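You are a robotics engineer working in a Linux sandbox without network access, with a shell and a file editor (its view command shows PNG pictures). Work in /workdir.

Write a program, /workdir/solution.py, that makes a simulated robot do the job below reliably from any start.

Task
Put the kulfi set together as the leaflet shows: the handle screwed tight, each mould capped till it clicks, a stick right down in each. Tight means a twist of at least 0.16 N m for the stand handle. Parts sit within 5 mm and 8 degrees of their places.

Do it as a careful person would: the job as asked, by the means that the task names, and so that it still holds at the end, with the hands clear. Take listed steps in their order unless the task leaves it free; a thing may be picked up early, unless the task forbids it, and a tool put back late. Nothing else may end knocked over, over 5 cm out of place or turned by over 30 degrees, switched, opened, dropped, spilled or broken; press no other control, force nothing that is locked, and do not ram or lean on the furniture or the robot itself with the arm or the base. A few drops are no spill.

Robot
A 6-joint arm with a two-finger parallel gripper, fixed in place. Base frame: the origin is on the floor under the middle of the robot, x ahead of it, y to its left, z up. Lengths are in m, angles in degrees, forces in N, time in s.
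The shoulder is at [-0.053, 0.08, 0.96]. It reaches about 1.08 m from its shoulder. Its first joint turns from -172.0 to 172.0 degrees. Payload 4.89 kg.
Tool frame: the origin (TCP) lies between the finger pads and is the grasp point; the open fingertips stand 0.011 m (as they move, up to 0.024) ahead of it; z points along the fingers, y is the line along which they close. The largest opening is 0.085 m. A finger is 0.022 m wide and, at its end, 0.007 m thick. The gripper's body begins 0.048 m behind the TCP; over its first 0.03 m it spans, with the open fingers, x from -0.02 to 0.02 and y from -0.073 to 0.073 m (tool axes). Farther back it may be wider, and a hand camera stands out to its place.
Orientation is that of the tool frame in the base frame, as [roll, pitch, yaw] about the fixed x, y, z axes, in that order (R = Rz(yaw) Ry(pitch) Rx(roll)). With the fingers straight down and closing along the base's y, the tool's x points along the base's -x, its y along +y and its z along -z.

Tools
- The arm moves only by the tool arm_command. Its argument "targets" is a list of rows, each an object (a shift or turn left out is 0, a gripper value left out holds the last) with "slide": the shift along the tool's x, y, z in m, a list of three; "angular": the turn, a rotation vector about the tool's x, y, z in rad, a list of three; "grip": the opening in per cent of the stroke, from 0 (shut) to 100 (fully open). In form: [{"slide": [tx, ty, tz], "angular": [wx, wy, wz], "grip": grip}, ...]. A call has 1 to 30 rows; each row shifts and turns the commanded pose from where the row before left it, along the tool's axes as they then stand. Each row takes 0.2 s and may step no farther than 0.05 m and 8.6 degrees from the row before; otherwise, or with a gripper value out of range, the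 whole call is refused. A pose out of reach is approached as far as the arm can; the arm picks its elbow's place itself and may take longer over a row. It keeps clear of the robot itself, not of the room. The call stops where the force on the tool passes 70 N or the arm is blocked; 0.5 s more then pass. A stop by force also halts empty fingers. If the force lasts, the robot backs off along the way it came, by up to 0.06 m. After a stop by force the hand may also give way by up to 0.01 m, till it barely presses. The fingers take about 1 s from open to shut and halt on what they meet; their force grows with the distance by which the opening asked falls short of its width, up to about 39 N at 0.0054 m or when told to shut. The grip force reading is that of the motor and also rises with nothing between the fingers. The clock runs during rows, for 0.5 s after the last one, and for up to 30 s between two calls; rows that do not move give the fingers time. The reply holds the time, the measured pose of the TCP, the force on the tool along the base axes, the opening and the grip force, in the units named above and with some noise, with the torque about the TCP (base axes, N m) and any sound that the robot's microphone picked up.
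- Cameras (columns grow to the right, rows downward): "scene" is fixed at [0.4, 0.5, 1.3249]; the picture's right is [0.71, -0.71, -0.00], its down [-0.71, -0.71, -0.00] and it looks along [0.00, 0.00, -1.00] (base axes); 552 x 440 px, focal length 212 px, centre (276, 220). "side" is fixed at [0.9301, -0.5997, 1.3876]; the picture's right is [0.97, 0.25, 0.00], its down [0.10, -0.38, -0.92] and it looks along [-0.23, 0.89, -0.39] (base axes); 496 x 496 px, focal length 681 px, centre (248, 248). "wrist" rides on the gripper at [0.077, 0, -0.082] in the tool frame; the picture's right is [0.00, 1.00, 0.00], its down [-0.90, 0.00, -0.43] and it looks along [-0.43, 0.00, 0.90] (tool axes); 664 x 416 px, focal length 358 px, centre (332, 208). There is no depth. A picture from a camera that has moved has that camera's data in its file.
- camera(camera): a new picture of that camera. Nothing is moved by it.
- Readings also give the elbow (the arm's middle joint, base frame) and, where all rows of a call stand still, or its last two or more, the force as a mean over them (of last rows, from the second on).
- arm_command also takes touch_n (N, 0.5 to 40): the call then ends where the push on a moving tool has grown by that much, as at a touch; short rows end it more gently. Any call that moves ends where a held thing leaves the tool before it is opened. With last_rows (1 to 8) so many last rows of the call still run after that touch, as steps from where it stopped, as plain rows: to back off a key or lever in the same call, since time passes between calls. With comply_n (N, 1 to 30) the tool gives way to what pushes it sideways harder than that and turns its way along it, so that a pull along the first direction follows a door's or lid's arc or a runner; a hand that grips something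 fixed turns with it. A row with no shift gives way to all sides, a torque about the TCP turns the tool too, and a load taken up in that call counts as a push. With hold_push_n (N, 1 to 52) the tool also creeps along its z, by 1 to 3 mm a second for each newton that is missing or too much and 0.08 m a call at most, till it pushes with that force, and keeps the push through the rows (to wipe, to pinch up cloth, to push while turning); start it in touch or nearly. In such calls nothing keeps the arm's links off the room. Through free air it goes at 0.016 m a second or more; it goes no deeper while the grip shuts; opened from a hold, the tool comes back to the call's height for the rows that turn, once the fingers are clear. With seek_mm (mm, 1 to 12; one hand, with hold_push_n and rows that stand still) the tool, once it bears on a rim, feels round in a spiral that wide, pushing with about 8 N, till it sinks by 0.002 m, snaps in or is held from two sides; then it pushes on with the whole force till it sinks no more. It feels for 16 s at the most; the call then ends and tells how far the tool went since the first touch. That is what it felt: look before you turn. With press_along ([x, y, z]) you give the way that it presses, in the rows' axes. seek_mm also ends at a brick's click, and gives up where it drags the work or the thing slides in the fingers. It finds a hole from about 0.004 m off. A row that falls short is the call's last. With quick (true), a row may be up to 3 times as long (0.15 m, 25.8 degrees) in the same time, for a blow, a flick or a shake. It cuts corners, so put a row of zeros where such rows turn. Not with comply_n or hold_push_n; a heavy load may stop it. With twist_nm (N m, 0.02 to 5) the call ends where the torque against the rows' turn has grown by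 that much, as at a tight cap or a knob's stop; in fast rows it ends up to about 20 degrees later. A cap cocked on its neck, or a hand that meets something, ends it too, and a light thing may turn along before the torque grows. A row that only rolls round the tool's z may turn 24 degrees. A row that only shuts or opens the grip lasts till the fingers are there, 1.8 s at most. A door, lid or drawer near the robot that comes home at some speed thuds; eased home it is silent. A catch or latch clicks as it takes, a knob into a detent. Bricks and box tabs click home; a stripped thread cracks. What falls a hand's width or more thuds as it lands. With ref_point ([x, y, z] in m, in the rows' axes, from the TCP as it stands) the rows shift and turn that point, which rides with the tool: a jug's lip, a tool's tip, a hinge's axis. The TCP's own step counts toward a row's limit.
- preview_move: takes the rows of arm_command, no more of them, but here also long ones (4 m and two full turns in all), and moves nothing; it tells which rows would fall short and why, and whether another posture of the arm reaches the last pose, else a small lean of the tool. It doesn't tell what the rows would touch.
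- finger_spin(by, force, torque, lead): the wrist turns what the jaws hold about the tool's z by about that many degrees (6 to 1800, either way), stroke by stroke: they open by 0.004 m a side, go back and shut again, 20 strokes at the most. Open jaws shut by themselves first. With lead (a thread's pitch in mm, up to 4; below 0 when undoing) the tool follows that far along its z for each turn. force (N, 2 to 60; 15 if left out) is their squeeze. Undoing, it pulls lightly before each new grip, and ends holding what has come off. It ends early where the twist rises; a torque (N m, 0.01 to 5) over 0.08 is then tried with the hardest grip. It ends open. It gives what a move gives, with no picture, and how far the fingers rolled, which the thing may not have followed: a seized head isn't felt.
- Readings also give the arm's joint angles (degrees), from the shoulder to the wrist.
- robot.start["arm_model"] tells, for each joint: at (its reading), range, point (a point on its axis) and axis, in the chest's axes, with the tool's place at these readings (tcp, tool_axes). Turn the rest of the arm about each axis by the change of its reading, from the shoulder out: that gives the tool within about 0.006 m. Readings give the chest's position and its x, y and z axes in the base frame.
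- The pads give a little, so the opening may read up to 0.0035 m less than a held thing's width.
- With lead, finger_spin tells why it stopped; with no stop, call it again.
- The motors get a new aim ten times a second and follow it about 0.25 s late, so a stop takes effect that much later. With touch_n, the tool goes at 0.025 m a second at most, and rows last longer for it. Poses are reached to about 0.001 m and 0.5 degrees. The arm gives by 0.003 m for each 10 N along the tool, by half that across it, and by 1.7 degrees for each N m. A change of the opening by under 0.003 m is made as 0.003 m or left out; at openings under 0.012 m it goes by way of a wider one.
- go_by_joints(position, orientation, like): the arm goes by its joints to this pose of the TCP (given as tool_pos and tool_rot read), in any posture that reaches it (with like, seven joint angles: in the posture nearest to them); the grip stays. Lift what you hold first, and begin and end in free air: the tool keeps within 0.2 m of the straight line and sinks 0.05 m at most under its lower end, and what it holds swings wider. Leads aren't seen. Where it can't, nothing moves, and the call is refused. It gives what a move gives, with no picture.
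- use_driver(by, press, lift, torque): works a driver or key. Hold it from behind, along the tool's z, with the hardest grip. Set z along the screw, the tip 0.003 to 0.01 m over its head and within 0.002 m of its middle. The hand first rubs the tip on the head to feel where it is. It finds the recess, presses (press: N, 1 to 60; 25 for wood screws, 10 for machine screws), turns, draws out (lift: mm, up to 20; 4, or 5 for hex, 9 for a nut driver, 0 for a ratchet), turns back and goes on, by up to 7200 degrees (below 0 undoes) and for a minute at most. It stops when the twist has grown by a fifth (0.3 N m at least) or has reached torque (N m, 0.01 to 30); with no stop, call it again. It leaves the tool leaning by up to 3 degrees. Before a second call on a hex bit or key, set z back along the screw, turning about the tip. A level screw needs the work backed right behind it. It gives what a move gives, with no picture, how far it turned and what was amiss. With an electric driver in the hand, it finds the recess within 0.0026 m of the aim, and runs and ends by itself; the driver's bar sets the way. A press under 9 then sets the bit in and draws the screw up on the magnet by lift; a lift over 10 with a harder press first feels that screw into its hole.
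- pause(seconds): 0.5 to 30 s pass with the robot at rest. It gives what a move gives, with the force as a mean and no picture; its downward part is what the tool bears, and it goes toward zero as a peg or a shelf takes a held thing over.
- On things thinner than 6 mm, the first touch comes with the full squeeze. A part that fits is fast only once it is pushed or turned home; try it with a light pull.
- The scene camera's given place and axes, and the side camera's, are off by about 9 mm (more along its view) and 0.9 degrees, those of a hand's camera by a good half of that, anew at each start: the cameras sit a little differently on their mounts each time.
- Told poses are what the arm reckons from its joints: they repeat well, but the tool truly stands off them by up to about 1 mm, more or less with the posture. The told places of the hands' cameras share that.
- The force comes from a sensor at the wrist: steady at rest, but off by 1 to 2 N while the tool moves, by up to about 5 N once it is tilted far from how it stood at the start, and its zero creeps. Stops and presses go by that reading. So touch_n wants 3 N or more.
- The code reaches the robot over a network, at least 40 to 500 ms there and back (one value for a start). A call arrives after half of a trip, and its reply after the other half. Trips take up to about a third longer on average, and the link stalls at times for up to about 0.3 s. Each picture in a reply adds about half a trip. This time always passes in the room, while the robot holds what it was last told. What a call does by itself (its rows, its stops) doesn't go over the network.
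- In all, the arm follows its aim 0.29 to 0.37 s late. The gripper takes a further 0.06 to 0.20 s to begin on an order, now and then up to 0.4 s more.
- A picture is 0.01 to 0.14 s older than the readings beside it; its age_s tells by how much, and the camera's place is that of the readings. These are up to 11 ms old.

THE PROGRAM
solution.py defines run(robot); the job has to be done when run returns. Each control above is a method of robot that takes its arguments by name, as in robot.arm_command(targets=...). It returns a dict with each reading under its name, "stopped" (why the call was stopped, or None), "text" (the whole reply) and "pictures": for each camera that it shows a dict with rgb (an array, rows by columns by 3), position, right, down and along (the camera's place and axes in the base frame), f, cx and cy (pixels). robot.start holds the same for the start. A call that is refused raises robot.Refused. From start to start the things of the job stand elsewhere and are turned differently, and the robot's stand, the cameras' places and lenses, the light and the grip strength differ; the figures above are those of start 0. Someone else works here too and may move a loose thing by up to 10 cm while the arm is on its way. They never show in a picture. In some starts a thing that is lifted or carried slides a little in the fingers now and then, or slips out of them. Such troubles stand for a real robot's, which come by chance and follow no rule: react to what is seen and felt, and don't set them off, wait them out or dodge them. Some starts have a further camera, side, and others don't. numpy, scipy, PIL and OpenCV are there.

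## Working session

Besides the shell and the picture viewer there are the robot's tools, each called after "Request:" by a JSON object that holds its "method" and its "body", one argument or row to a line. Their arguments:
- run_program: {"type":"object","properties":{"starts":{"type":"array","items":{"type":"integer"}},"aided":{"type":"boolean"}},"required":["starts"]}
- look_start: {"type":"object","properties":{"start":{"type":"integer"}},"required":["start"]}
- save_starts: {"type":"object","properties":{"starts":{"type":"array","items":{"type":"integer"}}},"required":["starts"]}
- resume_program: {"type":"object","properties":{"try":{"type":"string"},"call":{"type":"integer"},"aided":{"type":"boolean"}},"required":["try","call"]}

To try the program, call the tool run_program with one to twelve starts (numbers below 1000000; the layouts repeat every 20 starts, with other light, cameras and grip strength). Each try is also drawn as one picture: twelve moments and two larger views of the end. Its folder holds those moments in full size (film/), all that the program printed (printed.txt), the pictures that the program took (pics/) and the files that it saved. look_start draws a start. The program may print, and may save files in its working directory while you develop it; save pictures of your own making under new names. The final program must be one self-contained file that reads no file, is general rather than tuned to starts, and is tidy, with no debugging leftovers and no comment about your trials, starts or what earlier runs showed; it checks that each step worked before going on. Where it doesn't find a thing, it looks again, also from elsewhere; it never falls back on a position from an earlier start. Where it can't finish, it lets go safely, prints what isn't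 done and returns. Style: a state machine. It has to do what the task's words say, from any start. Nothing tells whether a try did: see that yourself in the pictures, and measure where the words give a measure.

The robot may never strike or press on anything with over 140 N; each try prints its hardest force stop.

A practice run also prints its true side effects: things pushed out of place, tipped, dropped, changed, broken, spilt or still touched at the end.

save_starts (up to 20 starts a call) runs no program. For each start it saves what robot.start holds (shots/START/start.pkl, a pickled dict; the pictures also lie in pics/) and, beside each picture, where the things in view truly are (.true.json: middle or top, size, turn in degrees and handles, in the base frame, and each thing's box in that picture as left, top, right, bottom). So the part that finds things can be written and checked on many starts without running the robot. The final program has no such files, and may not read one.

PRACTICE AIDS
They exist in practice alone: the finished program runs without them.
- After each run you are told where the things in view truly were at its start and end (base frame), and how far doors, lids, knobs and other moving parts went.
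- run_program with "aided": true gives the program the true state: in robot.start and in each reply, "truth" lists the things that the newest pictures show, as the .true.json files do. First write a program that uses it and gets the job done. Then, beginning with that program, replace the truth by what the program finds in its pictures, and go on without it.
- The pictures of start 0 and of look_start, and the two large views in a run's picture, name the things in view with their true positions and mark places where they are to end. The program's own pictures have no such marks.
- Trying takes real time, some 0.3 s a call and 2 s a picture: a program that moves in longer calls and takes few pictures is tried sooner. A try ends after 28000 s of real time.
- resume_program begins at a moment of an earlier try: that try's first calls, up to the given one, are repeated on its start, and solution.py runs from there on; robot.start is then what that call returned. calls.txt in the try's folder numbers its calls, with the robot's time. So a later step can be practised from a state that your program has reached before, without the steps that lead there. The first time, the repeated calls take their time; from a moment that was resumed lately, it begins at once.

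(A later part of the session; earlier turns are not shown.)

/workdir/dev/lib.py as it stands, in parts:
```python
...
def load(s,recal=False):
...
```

```bash
cd /workdir/dev; cat src/f_terrain.py src/g_plan.py lib.py rec.py data.py; cat t8.py t11.py e7.py
```

```text
# ---------------------------------------------------------------- what is in the way

def disc(radius):
    return cv2.getStructuringElement(cv2.MORPH_ELLIPSE, (2 * radius + 1,) * 2)


def patches(mask, opening, least):
    """The mask's patches that are neither thin nor small."""
    labels, count = ndimage.label(cv2.morphologyEx(np.uint8(mask), cv2.MORPH_OPEN, disc(opening)))
    sizes = np.bincount(labels.ravel())
    return [np.uint8(labels == k) for k in range(1, count + 1) if sizes[k] > least]


def hull(cells, like):
    return cv2.fillConvexPoly(np.zeros_like(like), cv2.convexHull(np.int32(cells)), 1)


def distance_inside(mask):
    return cv2.distanceTransform(np.uint8(mask), cv2.DIST_L2, 5)


class Table:
    """Maps of the bare cloth, of the mats, and of the strange things that stand around."""

    def __init__(self, views, chart, height, base):
        self.chart, self.height = chart, height
        layers, dull, seen = [], 0, 0.1
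        for view in views:
            colour = cv2.GaussianBlur(chart.lay(view, view.colour, height), (0, 0), 0.7)
            clear = cv2.erode(chart.lay(view, view.clear, height), disc(5))
            detail = colour - cv2.GaussianBlur(colour, (0, 0), 2.5)
            energy = cv2.blur(dot(detail, detail), (5, 5))
            layers.append((view.eye, clear, detail / np.sqrt(energy + 0.001)[..., None]))
            dull = dull + clear * (energy < 0.001) * (colour.max(2) < 1) * (np.ptp(colour, axis=2) > 0.06)
            seen = seen + clear
        alike, pairs = 0, 0.1
        for (eye, clear, detail), (eye2, clear2, detail2) in itertools.combinations(layers, 2):
            if 0.1 < norm(eye - eye2) < 0.5:    # flat cloth shows the same pattern from every side
                alike = alike + clear * clear2 * cv2.blur(dot(detail, detail2), (11, 11))
                pairs = pairs + clear * clear2
        self.bare = sum(patches(alike > 0.4 * pairs, 7, 2500), chart.blank(dtype=np.uint8))
        if not self.bare.any():
            raise Setback("the table was not found")
        cloth = cv2.findNonZero(self.bare)[:, 0]
        self.top = hull(cloth, self.bare)
        self.mats = np.zeros_like(self.bare)
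        for patch in patches((dull > 0.3 * seen) & (self.top > self.bare), 2, 2000):
            self.mats |= hull(cv2.findNonZero(patch), patch)
        behind = hull(np.r_[cloth, 2 * cloth - chart.cells(base)], self.bare)
        self.strange = cv2.erode(behind, disc(10)) > (self.bare | self.mats)

    def explain(self, kind, place):
        """A known part accounts for the hidden cloth round it."""
        mark = np.ones_like(self.bare)
        mark[self.chart.index(carry(place, kind.skin(0.004)))] = 0
        self.strange &= distance_inside(mark) * self.chart.cell > (0.02 if kind is STAND else 0.055)

    def ground(self):
        """Heights in mm; a strange thing is taken to be the taller the wider it is."""
        strange = cv2.dilate(sum(patches(self.strange, 7, 0), np.zeros_like(self.bare)), disc(3))
        heights = strange * (45 + 2 * distance_inside(strange) * self.chart.cell / MM)
        return np.uint8(np.clip(heights, self.mats * MAT / MM, 255))


class Terrain:
    """A height map of all that stands on the table, to tell how much room a pose leaves."""

    MARGINS = np.array([1, 2, 4, 8, 15])    # mm

    def __init__(self, table, parts, block):
        self.chart, self.height = table.chart.finer(), table.height
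        heights = cv2.resize(table.ground(), self.chart.size, interpolation=cv2.INTER_NEAREST)
        for points in [carry(part.pose, part.kind.skin(0.0008)) for part in parts] + [block]:
            np.maximum.at(heights, self.chart.index(points),
                          np.uint8(np.clip((points[:, 2] - self.height) / MM + 0.5, 0, 255)))
        self.maps = []
        for step in np.diff(self.MARGINS, prepend=0):
            heights = cv2.dilate(heights, disc(int(step)))
            self.maps.append(heights)

    def room(self, tools, body):
        """For each tool pose, the widest margin in mm that the body's points keep; 0 in a collision."""
        points, least_height = body
        room = np.zeros(len(tools))
        for first in range(0, len(tools), 400):
            places = carry(tools[first:first + 400].astype(np.float32), points)
            rows, columns = self.chart.index(places)
            heights = (places[..., 2] - self.height) / MM
            tool, point = np.nonzero(heights - self.maps[-1][rows, columns] < self.MARGINS[-1])
            rows, columns, heights = rows[tool, point], columns[tool, point], heights[tool, point]
            for margin, widened in zip(self.MARGINS, self.maps):
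                close = heights - widened[rows, columns] < np.minimum(margin, least_height[point])
                clear = np.bincount(tool[close], minlength=len(places)) == 0
                room[first:first + 400][clear] = margin
        return room


@functools.lru_cache(None)
def hand_points(millimetres):
    """Points over the gripper's surface at an opening."""
    points = []
    for number, (outline, x0, x1) in enumerate(hand_slabs(MM * millimetres)):
        spacing = 6 if number < 7 else 10
        corners = np.array(outline, float)
        rim = np.concatenate([np.linspace(a, b, int(norm(b - a) / spacing) + 1, endpoint=False)
                              for a, b in zip(corners, np.roll(corners, -1, 0))])
        face = np.r_[rim, (rim[::2] + 2 * corners.mean(0)) / 3, (2 * rim[::2] + corners.mean(0)) / 3]
        for x in np.linspace(x0, x1, int((x1 - x0) / spacing) + 2):
            points.append(np.insert(face if x in (x0, x1) else rim, 0, x, axis=1))
    return MM * np.concatenate(points)


def body_of(gap, held=None):
    """The points that must keep clear, in tool axes, and the most height in mm that each needs."""
    points = hand_points(round(gap / MM))
    least_height = np.where(points[:, 2] > fingertip(gap) - 0.012, 1.0, np.inf)
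    if held is not None:
        skin = carry(held.in_hand, held.kind.skin(0.006))
        points, least_height = np.r_[points, skin], np.r_[least_height, np.full(len(skin), np.inf)]
    return points.astype(np.float32), least_height


# ---------------------------------------------------------------- planning

SPINS = pose(turn(UP, np.arange(0, 360, 10.0)), np.zeros(3))
SLACK = 0.009       # how much wider than a part the fingers open
BACK_OFF = 0.045    # the straight run along the fingers to and from a grasp


@dataclass
class Grip:
    """The tool's pose in a part's frame, with the fingers closing across the part's axis."""
    tool: np.ndarray
    width: float
    cost: float


def holds_on(kind, pitch):
    """Places to hold a part: height on its axis, the fingertips' reach beyond, width (mm), cost."""
    sin, cos = abs(np.sin(np.radians(pitch))), abs(np.cos(np.radians(pitch)))
    steep, crosswise = abs(pitch) <= 35, 45 <= abs(pitch) <= 135

    def sunk(depth):
        return (depth - 11 * cos) / sin

    if kind is STAND and steep:
        yield 14 + 11 * sin, 0, 28, 0
    if kind is PLATE and steep:
        yield 5.5 + 11 * sin, 0, 32, 4 * sin ** 2
    if kind is CAP and abs(pitch) <= 25:
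        yield 12.2 + 11 * sin, 0, 16, 15 * sin ** 2
    if kind is CAP and abs(pitch) >= 40:
        yield 5.5, 5, 49, 3
    if kind is MOULD and steep:
        yield 75, 15, 42, 0
    if kind is MOULD and crosswise:
        yield 71, sunk(16), 42, 0.5
    if kind is HANDLE and steep:
        yield 87, 9, 27.6, 0
    if kind is HANDLE and crosswise:
        for depth, cost in ((10, 0), (6.5, 1.2)):
            yield from ((87, sunk(depth + 1), 27.6, cost), (38, sunk(depth), 9.6, cost),
                        (50, sunk(depth), 9.6, cost), (8, sunk(depth - 1), 21.6, cost + 1))
    if kind is STICK and steep:
        yield 113, 9, 7, 0
    if kind is STICK and 65 <= abs(pitch) <= 115:
        yield 106, sunk(2.4), 7, 0


@functools.lru_cache(None)
def grips_of(kind):
    grips = []
    for pitch in sorted({*range(-180, 180, 10), *range(-35, 40, 5)}):
        rotation = turn([0, 1, 0], np.array(180.0 - pitch))
        for height, beyond, width, cost in holds_on(kind, pitch):
            tool = pose(rotation, MM * height * UP - (fingertip(MM * width) - MM * beyond) * rotation[:, 2])
            if not kind.contains(carry(tool, hand_points(round(width + 1)))).any():
                grips.append(Grip(tool, MM * width, cost))
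    return grips


def along_fingers(tool, distance):
    return shifted(tool, distance * tool[..., :3, 2])


def aligned(kind, place, goal):
    """The goal, spun about its axis so that a part gets there with the least turning."""
    spin = bearing(goal[:3, :3].T @ place[:3, 0])
    return goal @ pose(turn(UP, np.array(spin - wrap(spin, kind.period or 1e-6))), np.zeros(3))


class Planner:
    """Chooses grips and paths that the arm can reach and that keep clear of everything."""

    def __init__(self, kinematics, terrain):
        self.kinematics, self.terrain = kinematics, terrain

    def reach(self, tools):
        """Spare reach in m; below zero also where the wrist would come down near the table."""
        spare, links = self.kinematics.solve(tools)
        return np.where(links[..., 2].min(-1) > self.terrain.height + 0.1, spare, -1)

    def site_costs(self, kind, places, grips):
        """The cost of each grip at each spin about the axis, for a part at each of the places."""
        tools = places[:, None, None] @ SPINS @ np.stack([grip.tool for grip in grips])[:, None]
        lift = np.where(places[:, 2, 2] > 0.8, min(kind.length, 0.1) + 0.035, 0.04)
        spare = np.minimum(self.reach(tools), self.reach(shifted(tools, lift[:, None, None, None] * UP)))
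        tilt, slope, roll = angle(tools[..., :3, 2], -UP), abs(tools[..., 2, 1]), abs(self.kinematics.roll(tools))
        costs = ((tilt / 50) ** 2 + 5 * slope ** 2 + 0.3 * (roll / 180) ** 2 + ramp(roll, 160, 173)
                 + 1.5 * ramp(spare, 0.03, 0))
        costs[(spare < 0.004) | (tilt > 85) | (slope > 0.6)] = np.inf
        for k, grip in enumerate(grips):
            open_gap, usable = grip.width + SLACK, np.isfinite(costs[:, k])
            sunk = along_fingers(tools[:, k][usable], fingertip(grip.width) - fingertip(open_gap))
            room = self.terrain.room(sunk, body_of(open_gap))
            costs[:, k][usable] += np.where(room > 0, 6 / np.maximum(room, 1), np.inf)
        return costs

    def transfers(self, kind, start, ends):
        """Ways from a pose to any of the ends, cheapest first: cost, end, grip, spun start, spun end."""
        grips = grips_of(kind)
        first = self.site_costs(kind, start[None], grips)[0]
        usable = np.flatnonzero(np.isfinite(first.min(1)))
        if not len(usable) or not len(ends):
            return []
        last = self.site_costs(kind, np.stack([end for end, _ in ends]), [grips[k] for k in usable])
        classes = kind.period // 10 if kind.period else 1
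        ways = []
        for (number, (end, extra)), (j, k) in itertools.product(enumerate(ends), enumerate(usable)):
            for same in range(classes):
                a, b = first[k, same::classes], last[number, j, same::classes]
                if np.isfinite(a.min() + b.min()):
                    ways.append((grips[k].cost + a.min() + b.min() + extra, number, grips[k],
                                 SPINS[same + classes * a.argmin()], end @ SPINS[same + classes * b.argmin()]))
        return sorted(ways, key=lambda way: way[0])

    def onward_costs(self, kind, stages, goals):
        """For a part at each stage, the cost of getting it to a goal, by other stages if need be."""
        grips = grips_of(kind)
        sites = self.site_costs(kind, np.stack([*stages, *goals]), grips).min(2)
        hops = (sites[:len(stages), None] + sites + [grip.cost for grip in grips]).min(2) + 4
        costs = np.r_[np.full(len(stages), np.inf), np.zeros(len(goals))]
        for _ in range(2):
            costs[:len(stages)] = (hops + costs).min(1)
        return costs[:len(stages)]

    def raised(self, tool, level):
        """The pose lifted to a level, and drawn in as far as the arm's reach demands."""
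        inward = -np.arange(0, 0.2, 0.005)[:, None] * self.kinematics.outward(tool[:3, 3])
        tools = shifted(tool, inward + (level - tool[2, 3]) * UP)
        return tools[np.argmax(self.reach(tools) > 0.004)]

    def route(self, start, end, body):
        """A path up, round and down, no higher than need be; None if there is none."""
        least = np.minimum(self.terrain.room(np.stack([start, end]), body), 4)
        for level in max(start[2, 3], end[2, 3]) + np.arange(0, 0.28, 0.015):
            up, down = straight(start, self.raised(start, level)), straight(self.raised(end, level), end)
            if any(self.reach(leg).min() < -0.001 or self.terrain.room(leg[::2], body).min() < room
                   for leg, room in zip((up, down), least)):
                continue
            for bulge in (0, -0.05, 0.05, -0.1):
                over = self.kinematics.between(up[-1], down[0], bulge)
                if self.reach(over).min() > 0.002 and self.terrain.room(over, body).min() >= 15:
                    return up, over, down
        return None

    def vantage(self, target, distance, roll, body):
        """A pose from which the wrist camera shows the target, clear of the fingers."""
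        for farther, tilt in itertools.product(np.arange(0, 0.25, 0.02), (0, 10, 20, 30, 40)):
            z = self.kinematics.outward(target) * np.sin(np.radians(tilt)) - UP * np.cos(np.radians(tilt))
            tool = self.kinematics.tool_pose(target, z, np.array(float(roll)))
            tool = shifted(tool, -tool[:3, :3] @ (CAMERA + (distance + farther) * SIGHT))
            if self.reach(tool) > 0.015 and self.terrain.room(shifted(tool, -0.01 * UP)[None], body)[0] >= 15:
                return tool
        return None


import sys,glob,pickle,time,os
from data import *
for f in sorted(glob.glob('/workdir/dev/src/*.py')): exec(compile(open(f).read(),f,'exec'))
def rundir(s): return sorted(glob.glob(f'/workdir/runs/*_start{s}'))[-1] if not isinstance(s,str) else '/workdir/runs/'+s
def toolpose(r): return pose(Rotation.from_euler('xyz',r['tool_rot'],degrees=True).as_matrix(),r['tool_pos'])
def load(s,recal=False):
    d=rundir(s); C=calls(d); P=pics(d,C); V=[]
    for p in P:
        v=View(p,toolpose(p['arm']),p['arm']['finger_gap']); v.tag=p['tag']; v.n=p['n']; v.truth=p['truth']; V.append(v)
    f=d+'/cal.pkl'
    if recal or not os.path.exists(f): pickle.dump(calibrate(V,0.76),open(f,'wb'))
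    M,h=pickle.load(open(f,'rb'))
    W=white_of([v for v in V if v.tag.startswith('survey')])
    for v in V: v.mount(M); v.develop(W)
    T={}
    for v in V:
        for t in v.truth or []:
            L=T.setdefault(t['name'],[])
            if not any(np.linalg.norm(np.array(t['centre'])-o['centre'])<0.015 for o in L): L.append(t)
    return V,h,T,M,C[0][2]
def patch(v,c,half,s=4,ex=None,ey=None):
    "picture resampled on a plane through c; s px per mm"
    a=(np.arange(int(2*half*s))+.5)/s-half
    if ex is None: ex,ey=np.array([1.,0,0]),np.array([0,1.,0])
    X=np.asarray(c)+MM*(a[None,:,None]*ex-a[:,None,None]*ey)
    return cv2.remap(v.rgb,v.project(X).astype(np.float32),None,cv2.INTER_CUBIC)

def overlay(v,items,c=None,half=60,zoom=4):
    "crop round c with model edges drawn"
    uv=v.project(np.asarray(c)); hp=half*MM*v.focal/norm(v.eye-c); n=int(half*2*zoom); k=n/(2*hp)
    A=np.array([[k,0,n/2-k*uv[0]],[0,k,n/2-k*uv[1]]]); im=cv2.warpAffine(v.rgb,A,(n,n),flags=cv2.INTER_CUBIC)
    for kind,P in items:
        for cue,p,t in kind.edges(carry(inverse(P),v.eye[None])[0]):
            p=carry(P,p); p=p[v.sees(p)]
            for q in v.project(p)@A[:,:2].T+A[:,2]: cv2.circle(im,(int(q[0]*16),int(q[1]*16)),14,(255,0,255) if cue=='any' else (0,255,255),-1,cv2.LINE_AA,4)
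    return im
def mid(kind,P): return carry(P,kind.middle[None])[0]
NAMES={'stand':'kulfi stand','plate':'mould plate','handle':'stand handle','mould':'kulfi mould','cap':'mould cap','stick':'bamboo stick'}


# ======== DEV ONLY: recording proxy
import pickle as _pickle, time as _time, traceback as _tb
class Recorder:
    def __init__(s, robot):
        s._r=robot; s.start=robot.start; s.Refused=robot.Refused; s._n=0; s._last=robot.start; s.tag=''
        s._log=open('log.txt','w',buffering=1); s._pk=open('calls.pkl','wb')
        _pickle.dump(('start',{},{k:v for k,v in robot.start.items() if k!='pictures'},''),s._pk)
    def log(s,*a): print('   #',*a,file=s._log)
    def __getattr__(s,name):
        f=getattr(s._r,name)
        def call(**kw):
            r=f(**kw); s._n+=1
            d={k:v for k,v in r.items() if k not in('text','pictures')}
            if name=='camera':
                p=dict(list(r['pictures'].values())[0]); p['rgb']=cv2.imencode('.webp',p['rgb'],[cv2.IMWRITE_WEBP_QUALITY,101])[1]; d['picture']=p
                print(s._n,'camera',s.tag,file=s._log)
            elif 'tool_pos' in r:
                s._last=r
                o={k:v for k,v in kw.items() if k!='targets'}
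                print(s._n,name[:11],len(kw.get('targets',[])),o or '',r['tool_pos'],'j6',r['joint angles'][6],'F',r['wrist_force'],'Mz',r['moment'][2],'g',r['finger_gap'],r['grasp_force'],'t',r['time'],(r['stopped'] or '')[:110],r.get('heard',''),file=s._log)
            _pickle.dump((name,kw,d,s.tag),s._pk); s._pk.flush()
            return r
        return call
import pickle,glob,os,numpy as np,cv2
from PIL import Image, ImageDraw
def calls(d):
    out=[]
    with open(d+'/calls.pkl','rb') as f:
        while True:
            try: out.append(pickle.load(f))
            except EOFError: break
    return out
def pics(d,C=None):
    P=[]; last=None
    for n,(name,kw,r,tag) in enumerate(C or calls(d)):
        if 'tool_pos' in r: last=r
        if name=='camera':
            p=dict(r['picture']); p['rgb']=cv2.imdecode(p['rgb'],cv2.IMREAD_COLOR); p['tag']=tag; p['n']=n; p['truth']=r.get('truth'); p['arm']=last; P.append(p)
    return P
def sheet(ims,out,cols,sc=1.0,labels=None):
    ims=[Image.fromarray(i) if isinstance(i,np.ndarray) else i for i in ims]
    if sc!=1: ims=[i.resize((int(i.width*sc),int(i.height*sc)),Image.LANCZOS) for i in ims]
    w=max(i.width for i in ims); h=max(i.height for i in ims)
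    W=Image.new('RGB',(w*cols,h*((len(ims)+cols-1)//cols)))
    for k,i in enumerate(ims):
        i=i.convert('RGB')
        if labels: ImageDraw.Draw(i).text((3,3),str(labels[k]),fill=(255,255,0),font_size=14,stroke_width=1,stroke_fill=(0,0,0))
        W.paste(i,((k%cols)*w,(k//cols)*h))
    W.save(out)
if __name__=='__main__':
    import sys
    P=pics(sys.argv[1]); P=[p for p in P if any(p['tag'].startswith(t) for t in sys.argv[4].split(','))] if len(sys.argv)>4 else P
    sheet([p['rgb'] for p in P],'/workdir/v/s.png',int(sys.argv[2]),float(sys.argv[3]),[f"{p['n']} {p['tag']}" for p in P])
from lib import *
np.set_printoptions(suppress=True,linewidth=250,precision=1)
# fitted poses for every start
out={}
for s in range(100,120):
    V,h,T,M,st=load(s); R={}
    def local(name,rest,tag,tilt=False):
        vs=[v for v in V if v.tag==tag]; L=[t for t in T[name] if abs(t['tilt']-rest.tilt)<40]
        if not L or not vs: return
        c=np.array(min(L,key=lambda t:norm(vs[0].project(np.array(t['centre']))-[332,170]))['centre'])
        w=0.13 if rest.kind.width>.1 else .08
        if rest.kind is STICK: P=pose(np.eye(3),c-STICK.middle)
        else: P=min(Finder(vs,c-w,c+w,h).candidates(rest,1),key=lambda p:norm(mid(rest.kind,p[0])-c))[0]
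        sp=list(rest.spread)
        if rest.kind is STAND: sp[2]=0; P[2,3]=h
        Q,q=EdgeFit(rest.kind,vs,sp,turn(UP,np.array(bearing(P[:3,2]) if rest.tilt else 0.))).run(P)
        R[rest.kind.name+str(rest.tilt)]=(rest.kind.name,tag,Q,q,(mid(rest.kind,Q)-c)*1000)
    local('kulfi stand',RESTS[0],'stand');local('mould plate',RESTS[1],'plate');local('stand handle',RESTS[2],'handle');local('kulfi mould',RESTS[4],'mould');local('kulfi mould',RESTS[5],'lying');local('mould cap',RESTS[6],'cap');local('bamboo stick',RESTS[7],'handle')
    out[s]=R; print(s,round(h,4),*[f"{k} {v[3]:.2f} {v[4]} t{angle(v[2][:3,2],UP):.1f}" for k,v in R.items() if k in('plate0','handle88','mould84')],T['mould plate'][0]['tilt'],T['stand handle'][0]['tilt'])
pickle.dump(out,open('fits.pkl','wb'))
from lib import *
for s in range(20):
    st=pickle.load(open(f'/workdir/shots/{s}/start.pkl','rb')); V,h,T,M,_=load(100+s); kin=Kinematics(st)
    v=View(st['pictures']['scene'],None,None); W=white_of([v]); col=(v.rgb/W).astype(np.float32)
    out=[]
    for n in('orange','green'):
        m=cv2.morphologyEx(np.uint8(tint(col,n)>.5),cv2.MORPH_OPEN,np.ones((2,2)))
        px=np.argwhere(m)[:,::-1]; X=v.on_level(px,0.78); r=kin.radius(X); b=bearing(X-kin.base)[(r>.4)&(r<1.1)]
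        out.append((len(b),np.percentile(b,[10,50,90]).round().tolist() if len(b) else None))
    A=np.array([t['centre'] for L in T.values() for t in L]); b=bearing(A-kin.base)
    print(s,st['tool_pos'],kin.base.round(3),out,'true',b.min().round(),b[0].round(),b.max().round(),'r',kin.radius(A).min().round(2))
def run(robot):
    robot=Recorder(robot); arm=Arm(robot); kin=Kinematics(robot.start)
    T={}
    def pic(tag):
        robot.tag=tag; r=robot.camera(camera='wrist')
        for t in r.get('truth',[]): T.setdefault(t['name'],[]).append(t)
    def go(P):
        path=kin.between(arm.aim,P); s=kin.solve(path)[0]
        if s.min()<0.003: robot.log('unreach',s.min()); return False
        arm.follow(path); arm.settle(); return True
    def at(az,r,z,tilt,roll):
        h=heading(np.array(float(az))); t=np.radians(tilt)
        return kin.tool_pose(np.array([*(kin.base+r*h)[:2],z]),h*np.sin(t)-UP*np.cos(t),np.array(float(roll)))
    for az in (14,33,52,71,90):
        go(at(az,0.72,1.12,0,-12)); pic('surveyA')
    for az in (88,70,52,34,16):
        go(at(az,0.78,1.07,25,160)); pic('surveyB')
    CAM=np.array([0.077,0,-0.082]); AL=unit(np.array([-0.33,0,0.944]))
    def looks(tag,target,dist,rolls,zmin):
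        for roll in rolls:
            for tilt in (0,10,20,30,40):
                h=kin.outward(target); t=np.radians(tilt); z=h*np.sin(t)-UP*np.cos(t)
                P=kin.tool_pose(target,z,np.array(float(roll))); d=dist
                while True:
                    p=target-P[:3,:3]@(AL*d+CAM)
                    if p[2]>=zmin: break
                    d+=0.01
                P=pose(P[:3,:3],p)
                if kin.solve(P)[0]>0.02:
                    if go(P): pic(tag); break
    tr=lambda n:[t for t in robot._last['truth'] if t['name']==n]
    pic('x'); arm.set_gap(0.085)
    go(at(25,0.7,1.05,0,0))
    for t in T['kulfi mould'][::-1]:
        if t['tilt']>30:
            looks('lying',np.array(t['centre']),0.24,(-70,0,70),0.90); go(at(25,0.7,1.0,0,0)); break
    m=[t for t in T['kulfi mould'] if t['tilt']<30][-1]; looks('mould',np.array(m['centre'])+[0,0,0.037],0.17,(-40,40),0.92); go(at(35,0.7,1.0,0,0))
    c=np.array(T['mould cap'][-1]['centre']); looks('cap',c,0.2,(-40,40),0.89); go(at(45,0.7,1.0,0,0))
    s=np.array(T['kulfi stand'][-1]['centre'])+[0,0,0.02]; looks('stand',s,0.17,(-80,0,80),0.88); go(at(55,0.7,1.0,0,0))
    h=np.array(T['stand handle'][-1]['centre']); looks('handle',h,0.24,(-70,0,70),0.95); go(at(75,0.7,1.0,0,0))
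    p=np.array(T['mould plate'][-1]['centre']); looks('plate',p,0.26,(-40,40),0.95)
```

View /workdir/start0/pics/000_scene.png

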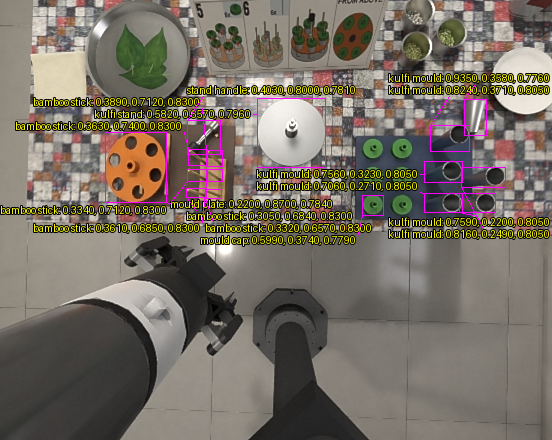

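View /workdir/start0/pics/000_side.png

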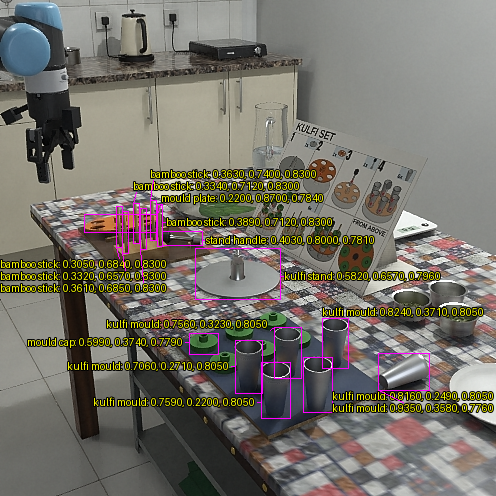

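```bash
cd /workdir/dev; export OMP_NUM_THREADS=1 OPENBLAS_NUM_THREADS=1; time python t11.py; ls /workdir/runs; cat /workdir/runs/007_start4/log.txt | cut -c1-220 | head -40
```

```text
0 [0.2657, 0.5211, 1.0176] [ 0.06 -0.    0.96] [(3785, [41.0, 77.0, 81.0]), (3825, [28.0, 35.0, 70.0])] true 17.0 52.0 80.0 r 0.66
1 [0.4541, 0.4432, 1.0399] [0.06 0.   0.96] [(2783, [79.0, 83.0, 87.0]), (1292, [36.0, 42.0, 45.0])] true 23.0 56.0 84.0 r 0.65
2 [0.5451, 0.1304, 1.0416] [ 0.06 -0.    0.96] [(4565, [83.0, 86.0, 89.0]), (1107, [45.0, 51.0, 79.0])] true 32.0 61.0 87.0 r 0.68
3 [0.446, 0.2011, 1.1125] [ 0.06 -0.    0.96] [(710, [-35.0, -23.0, 87.0]), (120, [39.0, 51.0, 76.0])] true 27.0 63.0 91.0 r 0.68
4 [0.5214, 0.3351, 1.0288] [ 0.06 -0.    0.96] [(3900, [78.0, 83.0, 88.0]), (3449, [39.0, 51.0, 79.0])] true 21.0 61.0 83.0 r 0.55
5 [0.5816, 0.2806, 1.0114] [0.06 0.   0.96] [(3126, [57.0, 94.0, 98.0]), (1633, [48.0, 54.0, 60.0])] true 32.0 66.0 95.0 r 0.6
6 [0.6053, 0.1377, 1.1042] [0.06 0.   0.96] [(2004, [83.0, 87.0, 91.0]), (655, [40.0, 46.0, 53.0])] true 23.0 58.0 86.0 r 0.66
7 [0.443, 0.272, 1.1036] [ 0.06 -0.    0.96] [(2729, [85.0, 90.0, 94.0]), (1741, [44.0, 55.0, 81.0])] true 27.0 66.0 90.0 r 0.54
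8 [0.4086, 0.2127, 1.0979] [0.06 0.   0.96] [(3015, [84.0, 88.0, 91.0]), (893, [42.0, 47.0, 50.0])] true 30.0 60.0 88.0 r 0.72
9 [0.3212, 0.3059, 1.0262] [0.06 0.   0.96] [(2436, [60.0, 94.0, 98.0]), (1786, [43.0, 52.0, 81.0])] true 27.0 62.0 95.0 r 0.57
10 [0.5594, 0.039, 1.0916] [0.06 0.   0.96] [(2208, [82.0, 86.0, 90.0]), (692, [34.0, 41.0, 61.0])] true 19.0 56.0 86.0 r 0.64
11 [0.5578, 0.0601, 1.0703] [0.06 0.   0.96] [(2581, [74.0, 79.0, 83.0]), (906, [31.0, 37.0, 56.0])] true 17.0 51.0 78.0 r 0.61
12 [0.2796, 0.5035, 1.0875] [0.06 0.   0.96] [(1710, [85.0, 89.0, 93.0]), (1074, [42.0, 48.0, 53.0])] true 24.0 64.0 89.0 r 0.63
13 [0.5961, 0.0925, 1.0468] [0.06 0.   0.96] [(2491, [88.0, 93.0, 97.0]), (762, [43.0, 49.0, 63.0])] true 28.0 62.0 92.0 r 0.57
14 [0.4193, 0.2652, 1.0494] [0.06 0.   0.96] [(2106, [79.0, 84.0, 88.0]), (969, [38.0, 46.0, 62.0])] true 26.0 61.0 84.0 r 0.61
15 [0.5598, 0.0266, 1.0145] [ 0.06 -0.    0.96] [(2582, [74.0, 77.0, 81.0]), (684, [31.0, 36.0, 42.0])] true 17.0 50.0 78.0 r 0.67
16 [0.2977, 0.3705, 1.0925] [0.06 0.   0.96] [(3778, [45.0, 74.0, 78.0]), (1826, [30.0, 37.0, 68.0])] true 19.0 52.0 74.0 r 0.68
17 [0.5823, 0.1248, 1.0675] [ 0.06 -0.    0.96] [(2738, [70.0, 75.0, 79.0]), (1459, [34.0, 40.0, 68.0])] true 17.0 53.0 76.0 r 0.66
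18 [0.5594, -0.0975, 1.0849] [0.06 0.   0.96] [(1932, [80.0, 85.0, 90.0]), (756, [34.0, 41.0, 57.0])] true 20.0 57.0 86.0 r 0.6
19 [0.5138, 0.2241, 1.0113] [0.06 0.   0.96] [(2903, [79.0, 83.0, 87.0]), (1106, [34.0, 41.0, 51.0])] true 19.0 57.0 83.0 r 0.58
002_start0
003_start0
004_start0
005_start0
006_start4
007_start4
008_start13
008_start8
009_start100
009_start101
009_start102
009_start103
009_start104
009_start105
009_start106
009_start107
009_start108
009_start109
010_start110
010_start111
010_start112
010_start113
010_start114
010_start115
010_start116
010_start117
010_start118
010_start119
real	0m6.839s
user	0m6.336s
sys	0m0.442s
cat: /workdir/runs/007_start4/log.txt: No such file or directory
```

```bash
cd /workdir/dev; export OMP_NUM_THREADS=1 OPENBLAS_NUM_THREADS=1; python - <<'E'
import pickle,numpy as np
for s in range(20):
    st=pickle.load(open(f'/workdir/shots/{s}/start.pkl','rb')); p=st['pictures']['scene']
    print(s,np.round(p['position'],3),np.round(p['right'],2),round(p['f']),list(st['pictures']),end=' | ')
    if s%2: print()
E
cat e6.py | sed -n 1,60p; grep -h "spin" /workdir/runs/00[67]*/printed.txt | cut -c1-400 | head
```

```text
0 [0.4   0.5   1.325] [ 0.71 -0.71 -0.  ] 212 ['scene', 'wrist', 'side'] | 1 [0.055 0.652 1.327] [ 0.39 -0.92  0.  ] 213 ['scene', 'wrist', 'side'] | 
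2 [0.058 0.498 1.328] [-0.18 -0.98  0.  ] 196 ['scene', 'wrist', 'side'] | 3 [ 0.218 -0.638  1.333] [0.99 0.14 0.  ] 243 ['scene', 'wrist', 'side'] | 
4 [0.224 0.501 1.327] [ 0.26 -0.97  0.  ] 212 ['scene', 'wrist', 'side'] | 5 [0.399 0.645 1.487] [-0.97  0.23  0.  ] 185 ['scene', 'wrist', 'side'] | 
6 [0.055 0.647 1.487] [-0.45 -0.89  0.  ] 185 ['scene', 'wrist', 'side'] | 7 [0.223 0.498 1.486] [-0.46 -0.89  0.  ] 185 ['scene', 'wrist', 'side'] | 
8 [0.223 0.647 1.487] [-0.76 -0.65  0.  ] 193 ['scene', 'wrist', 'side'] | 9 [0.221 0.648 1.485] [-0.94 -0.34  0.  ] 194 ['scene', 'wrist', 'side'] | 
10 [0.055 0.647 1.487] [-0.46 -0.89  0.  ] 185 ['scene', 'wrist', 'side'] | 11 [0.056 0.647 1.488] [-0.46 -0.89  0.  ] 227 ['scene', 'wrist', 'side'] | 
12 [0.404 0.504 1.487] [ 0.76 -0.65  0.  ] 185 ['scene', 'wrist', 'side'] | 13 [0.055 0.647 1.487] [-0.5  -0.86  0.  ] 185 ['scene', 'wrist', 'side'] | 
14 [0.054 0.647 1.486] [-0.51 -0.86  0.  ] 204 ['scene', 'wrist', 'side'] | 15 [0.223 0.646 1.487] [-0.8 -0.6  0. ] 185 ['scene', 'wrist', 'side'] | 
16 [0.4   0.647 1.325] [-0.99 -0.16  0.  ] 185 ['scene', 'wrist', 'side'] | 17 [0.403 0.496 1.487] [-0.82 -0.57  0.  ] 185 ['scene', 'wrist', 'side'] | 
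18 [0.054 0.647 1.487] [-0.63 -0.78  0.  ] 185 ['scene', 'wrist', 'side'] | 19 [0.054 0.647 1.487] [-0.54 -0.84  0.  ] 227 ['scene', 'wrist', 'side'] | 
def run(robot):
    a=Arm(robot)
    def tr(n,near=None):
        for t in a.truth(n):
            if near is None or np.linalg.norm(np.array(t['centre'][:2])-near[:2])<0.03: print('    ',t['name'],t['centre'],t['yaw'],t['tilt'])
    D=lambda p:frame(-UP,-rad(p))
    a.move([*a.p[:2],1.0]); a.setgrip(56)
    S=np.array([0.385,0.591,0])+[0,0.0005,0]
    M=np.array([0.544,0.287]); a.move([*M,0.98],D(M)); a.move([*M,0.90]); a.pic('m0'); a.move([*M,0.850],step=0.02)
    a.setgrip(39); a.pic('m1'); a.by([0,0,0.1]); a.pic('m2'); tr('kulfi mould',M)
    h=S+0.066*np.array([np.cos(np.radians(13+240)),np.sin(np.radians(13+240)),0]); R=frame(-UP,h-S)
    a.move([*h[:2],0.96],R); a.move([*h[:2],0.90]); a.pic('m3'); tr('kulfi mould',h)
    a.move([*h[:2],0.84],step=0.003,touch_n=4,tag='down'); a.pic('m4'); tr('kulfi mould',h)
    a.setgrip(54); a.by([0,0,0.06]); a.pic('m5'); tr('kulfi mould',h)
    C=np.array([0.445,0.3975]); a.move([*a.p[:2],0.96]); a.setgrip(30); a.move([*C,0.96],D(C)); a.move([*C,0.85]); a.pic('c0')
    a.move([*C,0.812]); a.move([*C,0.795],step=0.002,touch_n=3,tag='touch'); a.by([0,0,0.001]); a.setgrip(0); a.pic('c1'); a.by([0,0,0.1]); a.pic('c2'); tr('mould cap')
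    a.move([*h[:2],0.93],R); a.move([*h[:2],0.89]); a.pic('c3'); tr('mould cap')
    a.move([*h[:2],0.86],step=0.002,touch_n=3,tag='touch'); tr('mould cap'); a.pic('c4')
    for k in range(14):
        a.by([0,0,-0.001],tag='press'); tr('mould cap'); tr('kulfi mould',h)
        if a.last['wrist_force'][2]>45 or 'click' in a.last['text']: break
    print(a.last['text'])
    a.by([0,0,-0.002],tag='press'); tr('mould cap')
    a.by([0,0,0.002+a.last['wrist_force'][2]*0.0003]); a.setgrip(30); a.by([0,0,0.05]); a.pic('c5'); tr('mould cap')
    K=np.array([0.18,0.6415]); a.move([*a.p[:2],1.0]); a.setgrip(22); a.move([*K,1.0],D(K)); a.move([*K,0.94]); a.pic('k0')
    a.move([*K,0.8975],step=0.02); a.setgrip(0); a.pic('k1')
    for k in range(4): a.by([0,0,0.008])
    a.move([*K,1.03]); a.pic('k2'); tr('bamboo stick',K)
    a.move([*h[:2],1.03],R); a.move([*h[:2],0.995]); a.pic('k3'); tr('bamboo stick',h)
    for k in range(8):
        a.move([*h[:2],0.88],step=0.004,touch_n=4,tag='touch'); tr('bamboo stick',h)
        if a.m[2]<0.905: break
    a.pic('k4')
    for k in range(5):
        a.by([0,0,-0.001],tag='press'); tr('bamboo stick',h)
    a.by([0,0,a.last['wrist_force'][2]*0.0003]); a.setgrip(22); a.by([0,0,0.07]); a.pic('k5'); tr('bamboo stick',h)
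    # carry the stand by its handle
    a.move([*a.p[:2],0.99]); a.setgrip(45); a.move([*S[:2],0.99],frame(-UP,h-S)); a.move([*S[:2],0.9225],step=0.02); a.setgrip(0); a.by([0,0,0.01],step=0.003); tr('kulfi stand')
    a.move(a.p+[-0.05,-0.05,0],Rz(-50)@a.R,step=0.01); a.by([0,0,-0.015],step=0.002,touch_n=4); tr('kulfi stand'); a.setgrip(45); a.by([0,0,0.07]); a.pic('z')
spin [0.3848, 0.5918, 0.9219] e [ 0.   0.4 -2.8] 0.5 F [-0.2, -0.2, -0.6] M [0.02, -0.03, 0.0] g 0.0416 0.0 j6 -11.1 t 134.1 None {'mean force': [-0.19, -0.45, -0.67], 'fingers rolled': 720.0, 'strokes': 6}
spin [0.3839, 0.5916, 0.9193] e [-0.9  0.2 -5.4] 1.3 F [-0.3, 0.2, -0.8] M [-0.03, -0.03, 0.0] g 0.0416 0.1 j6 -11.1 t 185.8 None {'mean force': [-0.18, 0.13, -0.82], 'fingers rolled': 720.0, 'strokes': 6}
spin [0.384, 0.5914, 0.9189] e [-0.8  0.  -5.8] 2.8 F [-0.5, 0.1, 0.5] M [-0.03, -0.06, 0.02] g 0.0416 0.1 j6 -8.2 t 198.3 the twist at the wrist rose to the torque asked for {'mean force': [-0.47, 0.03, -0.04], 'fingers rolled': 1.0, 'strokes': 2}
```

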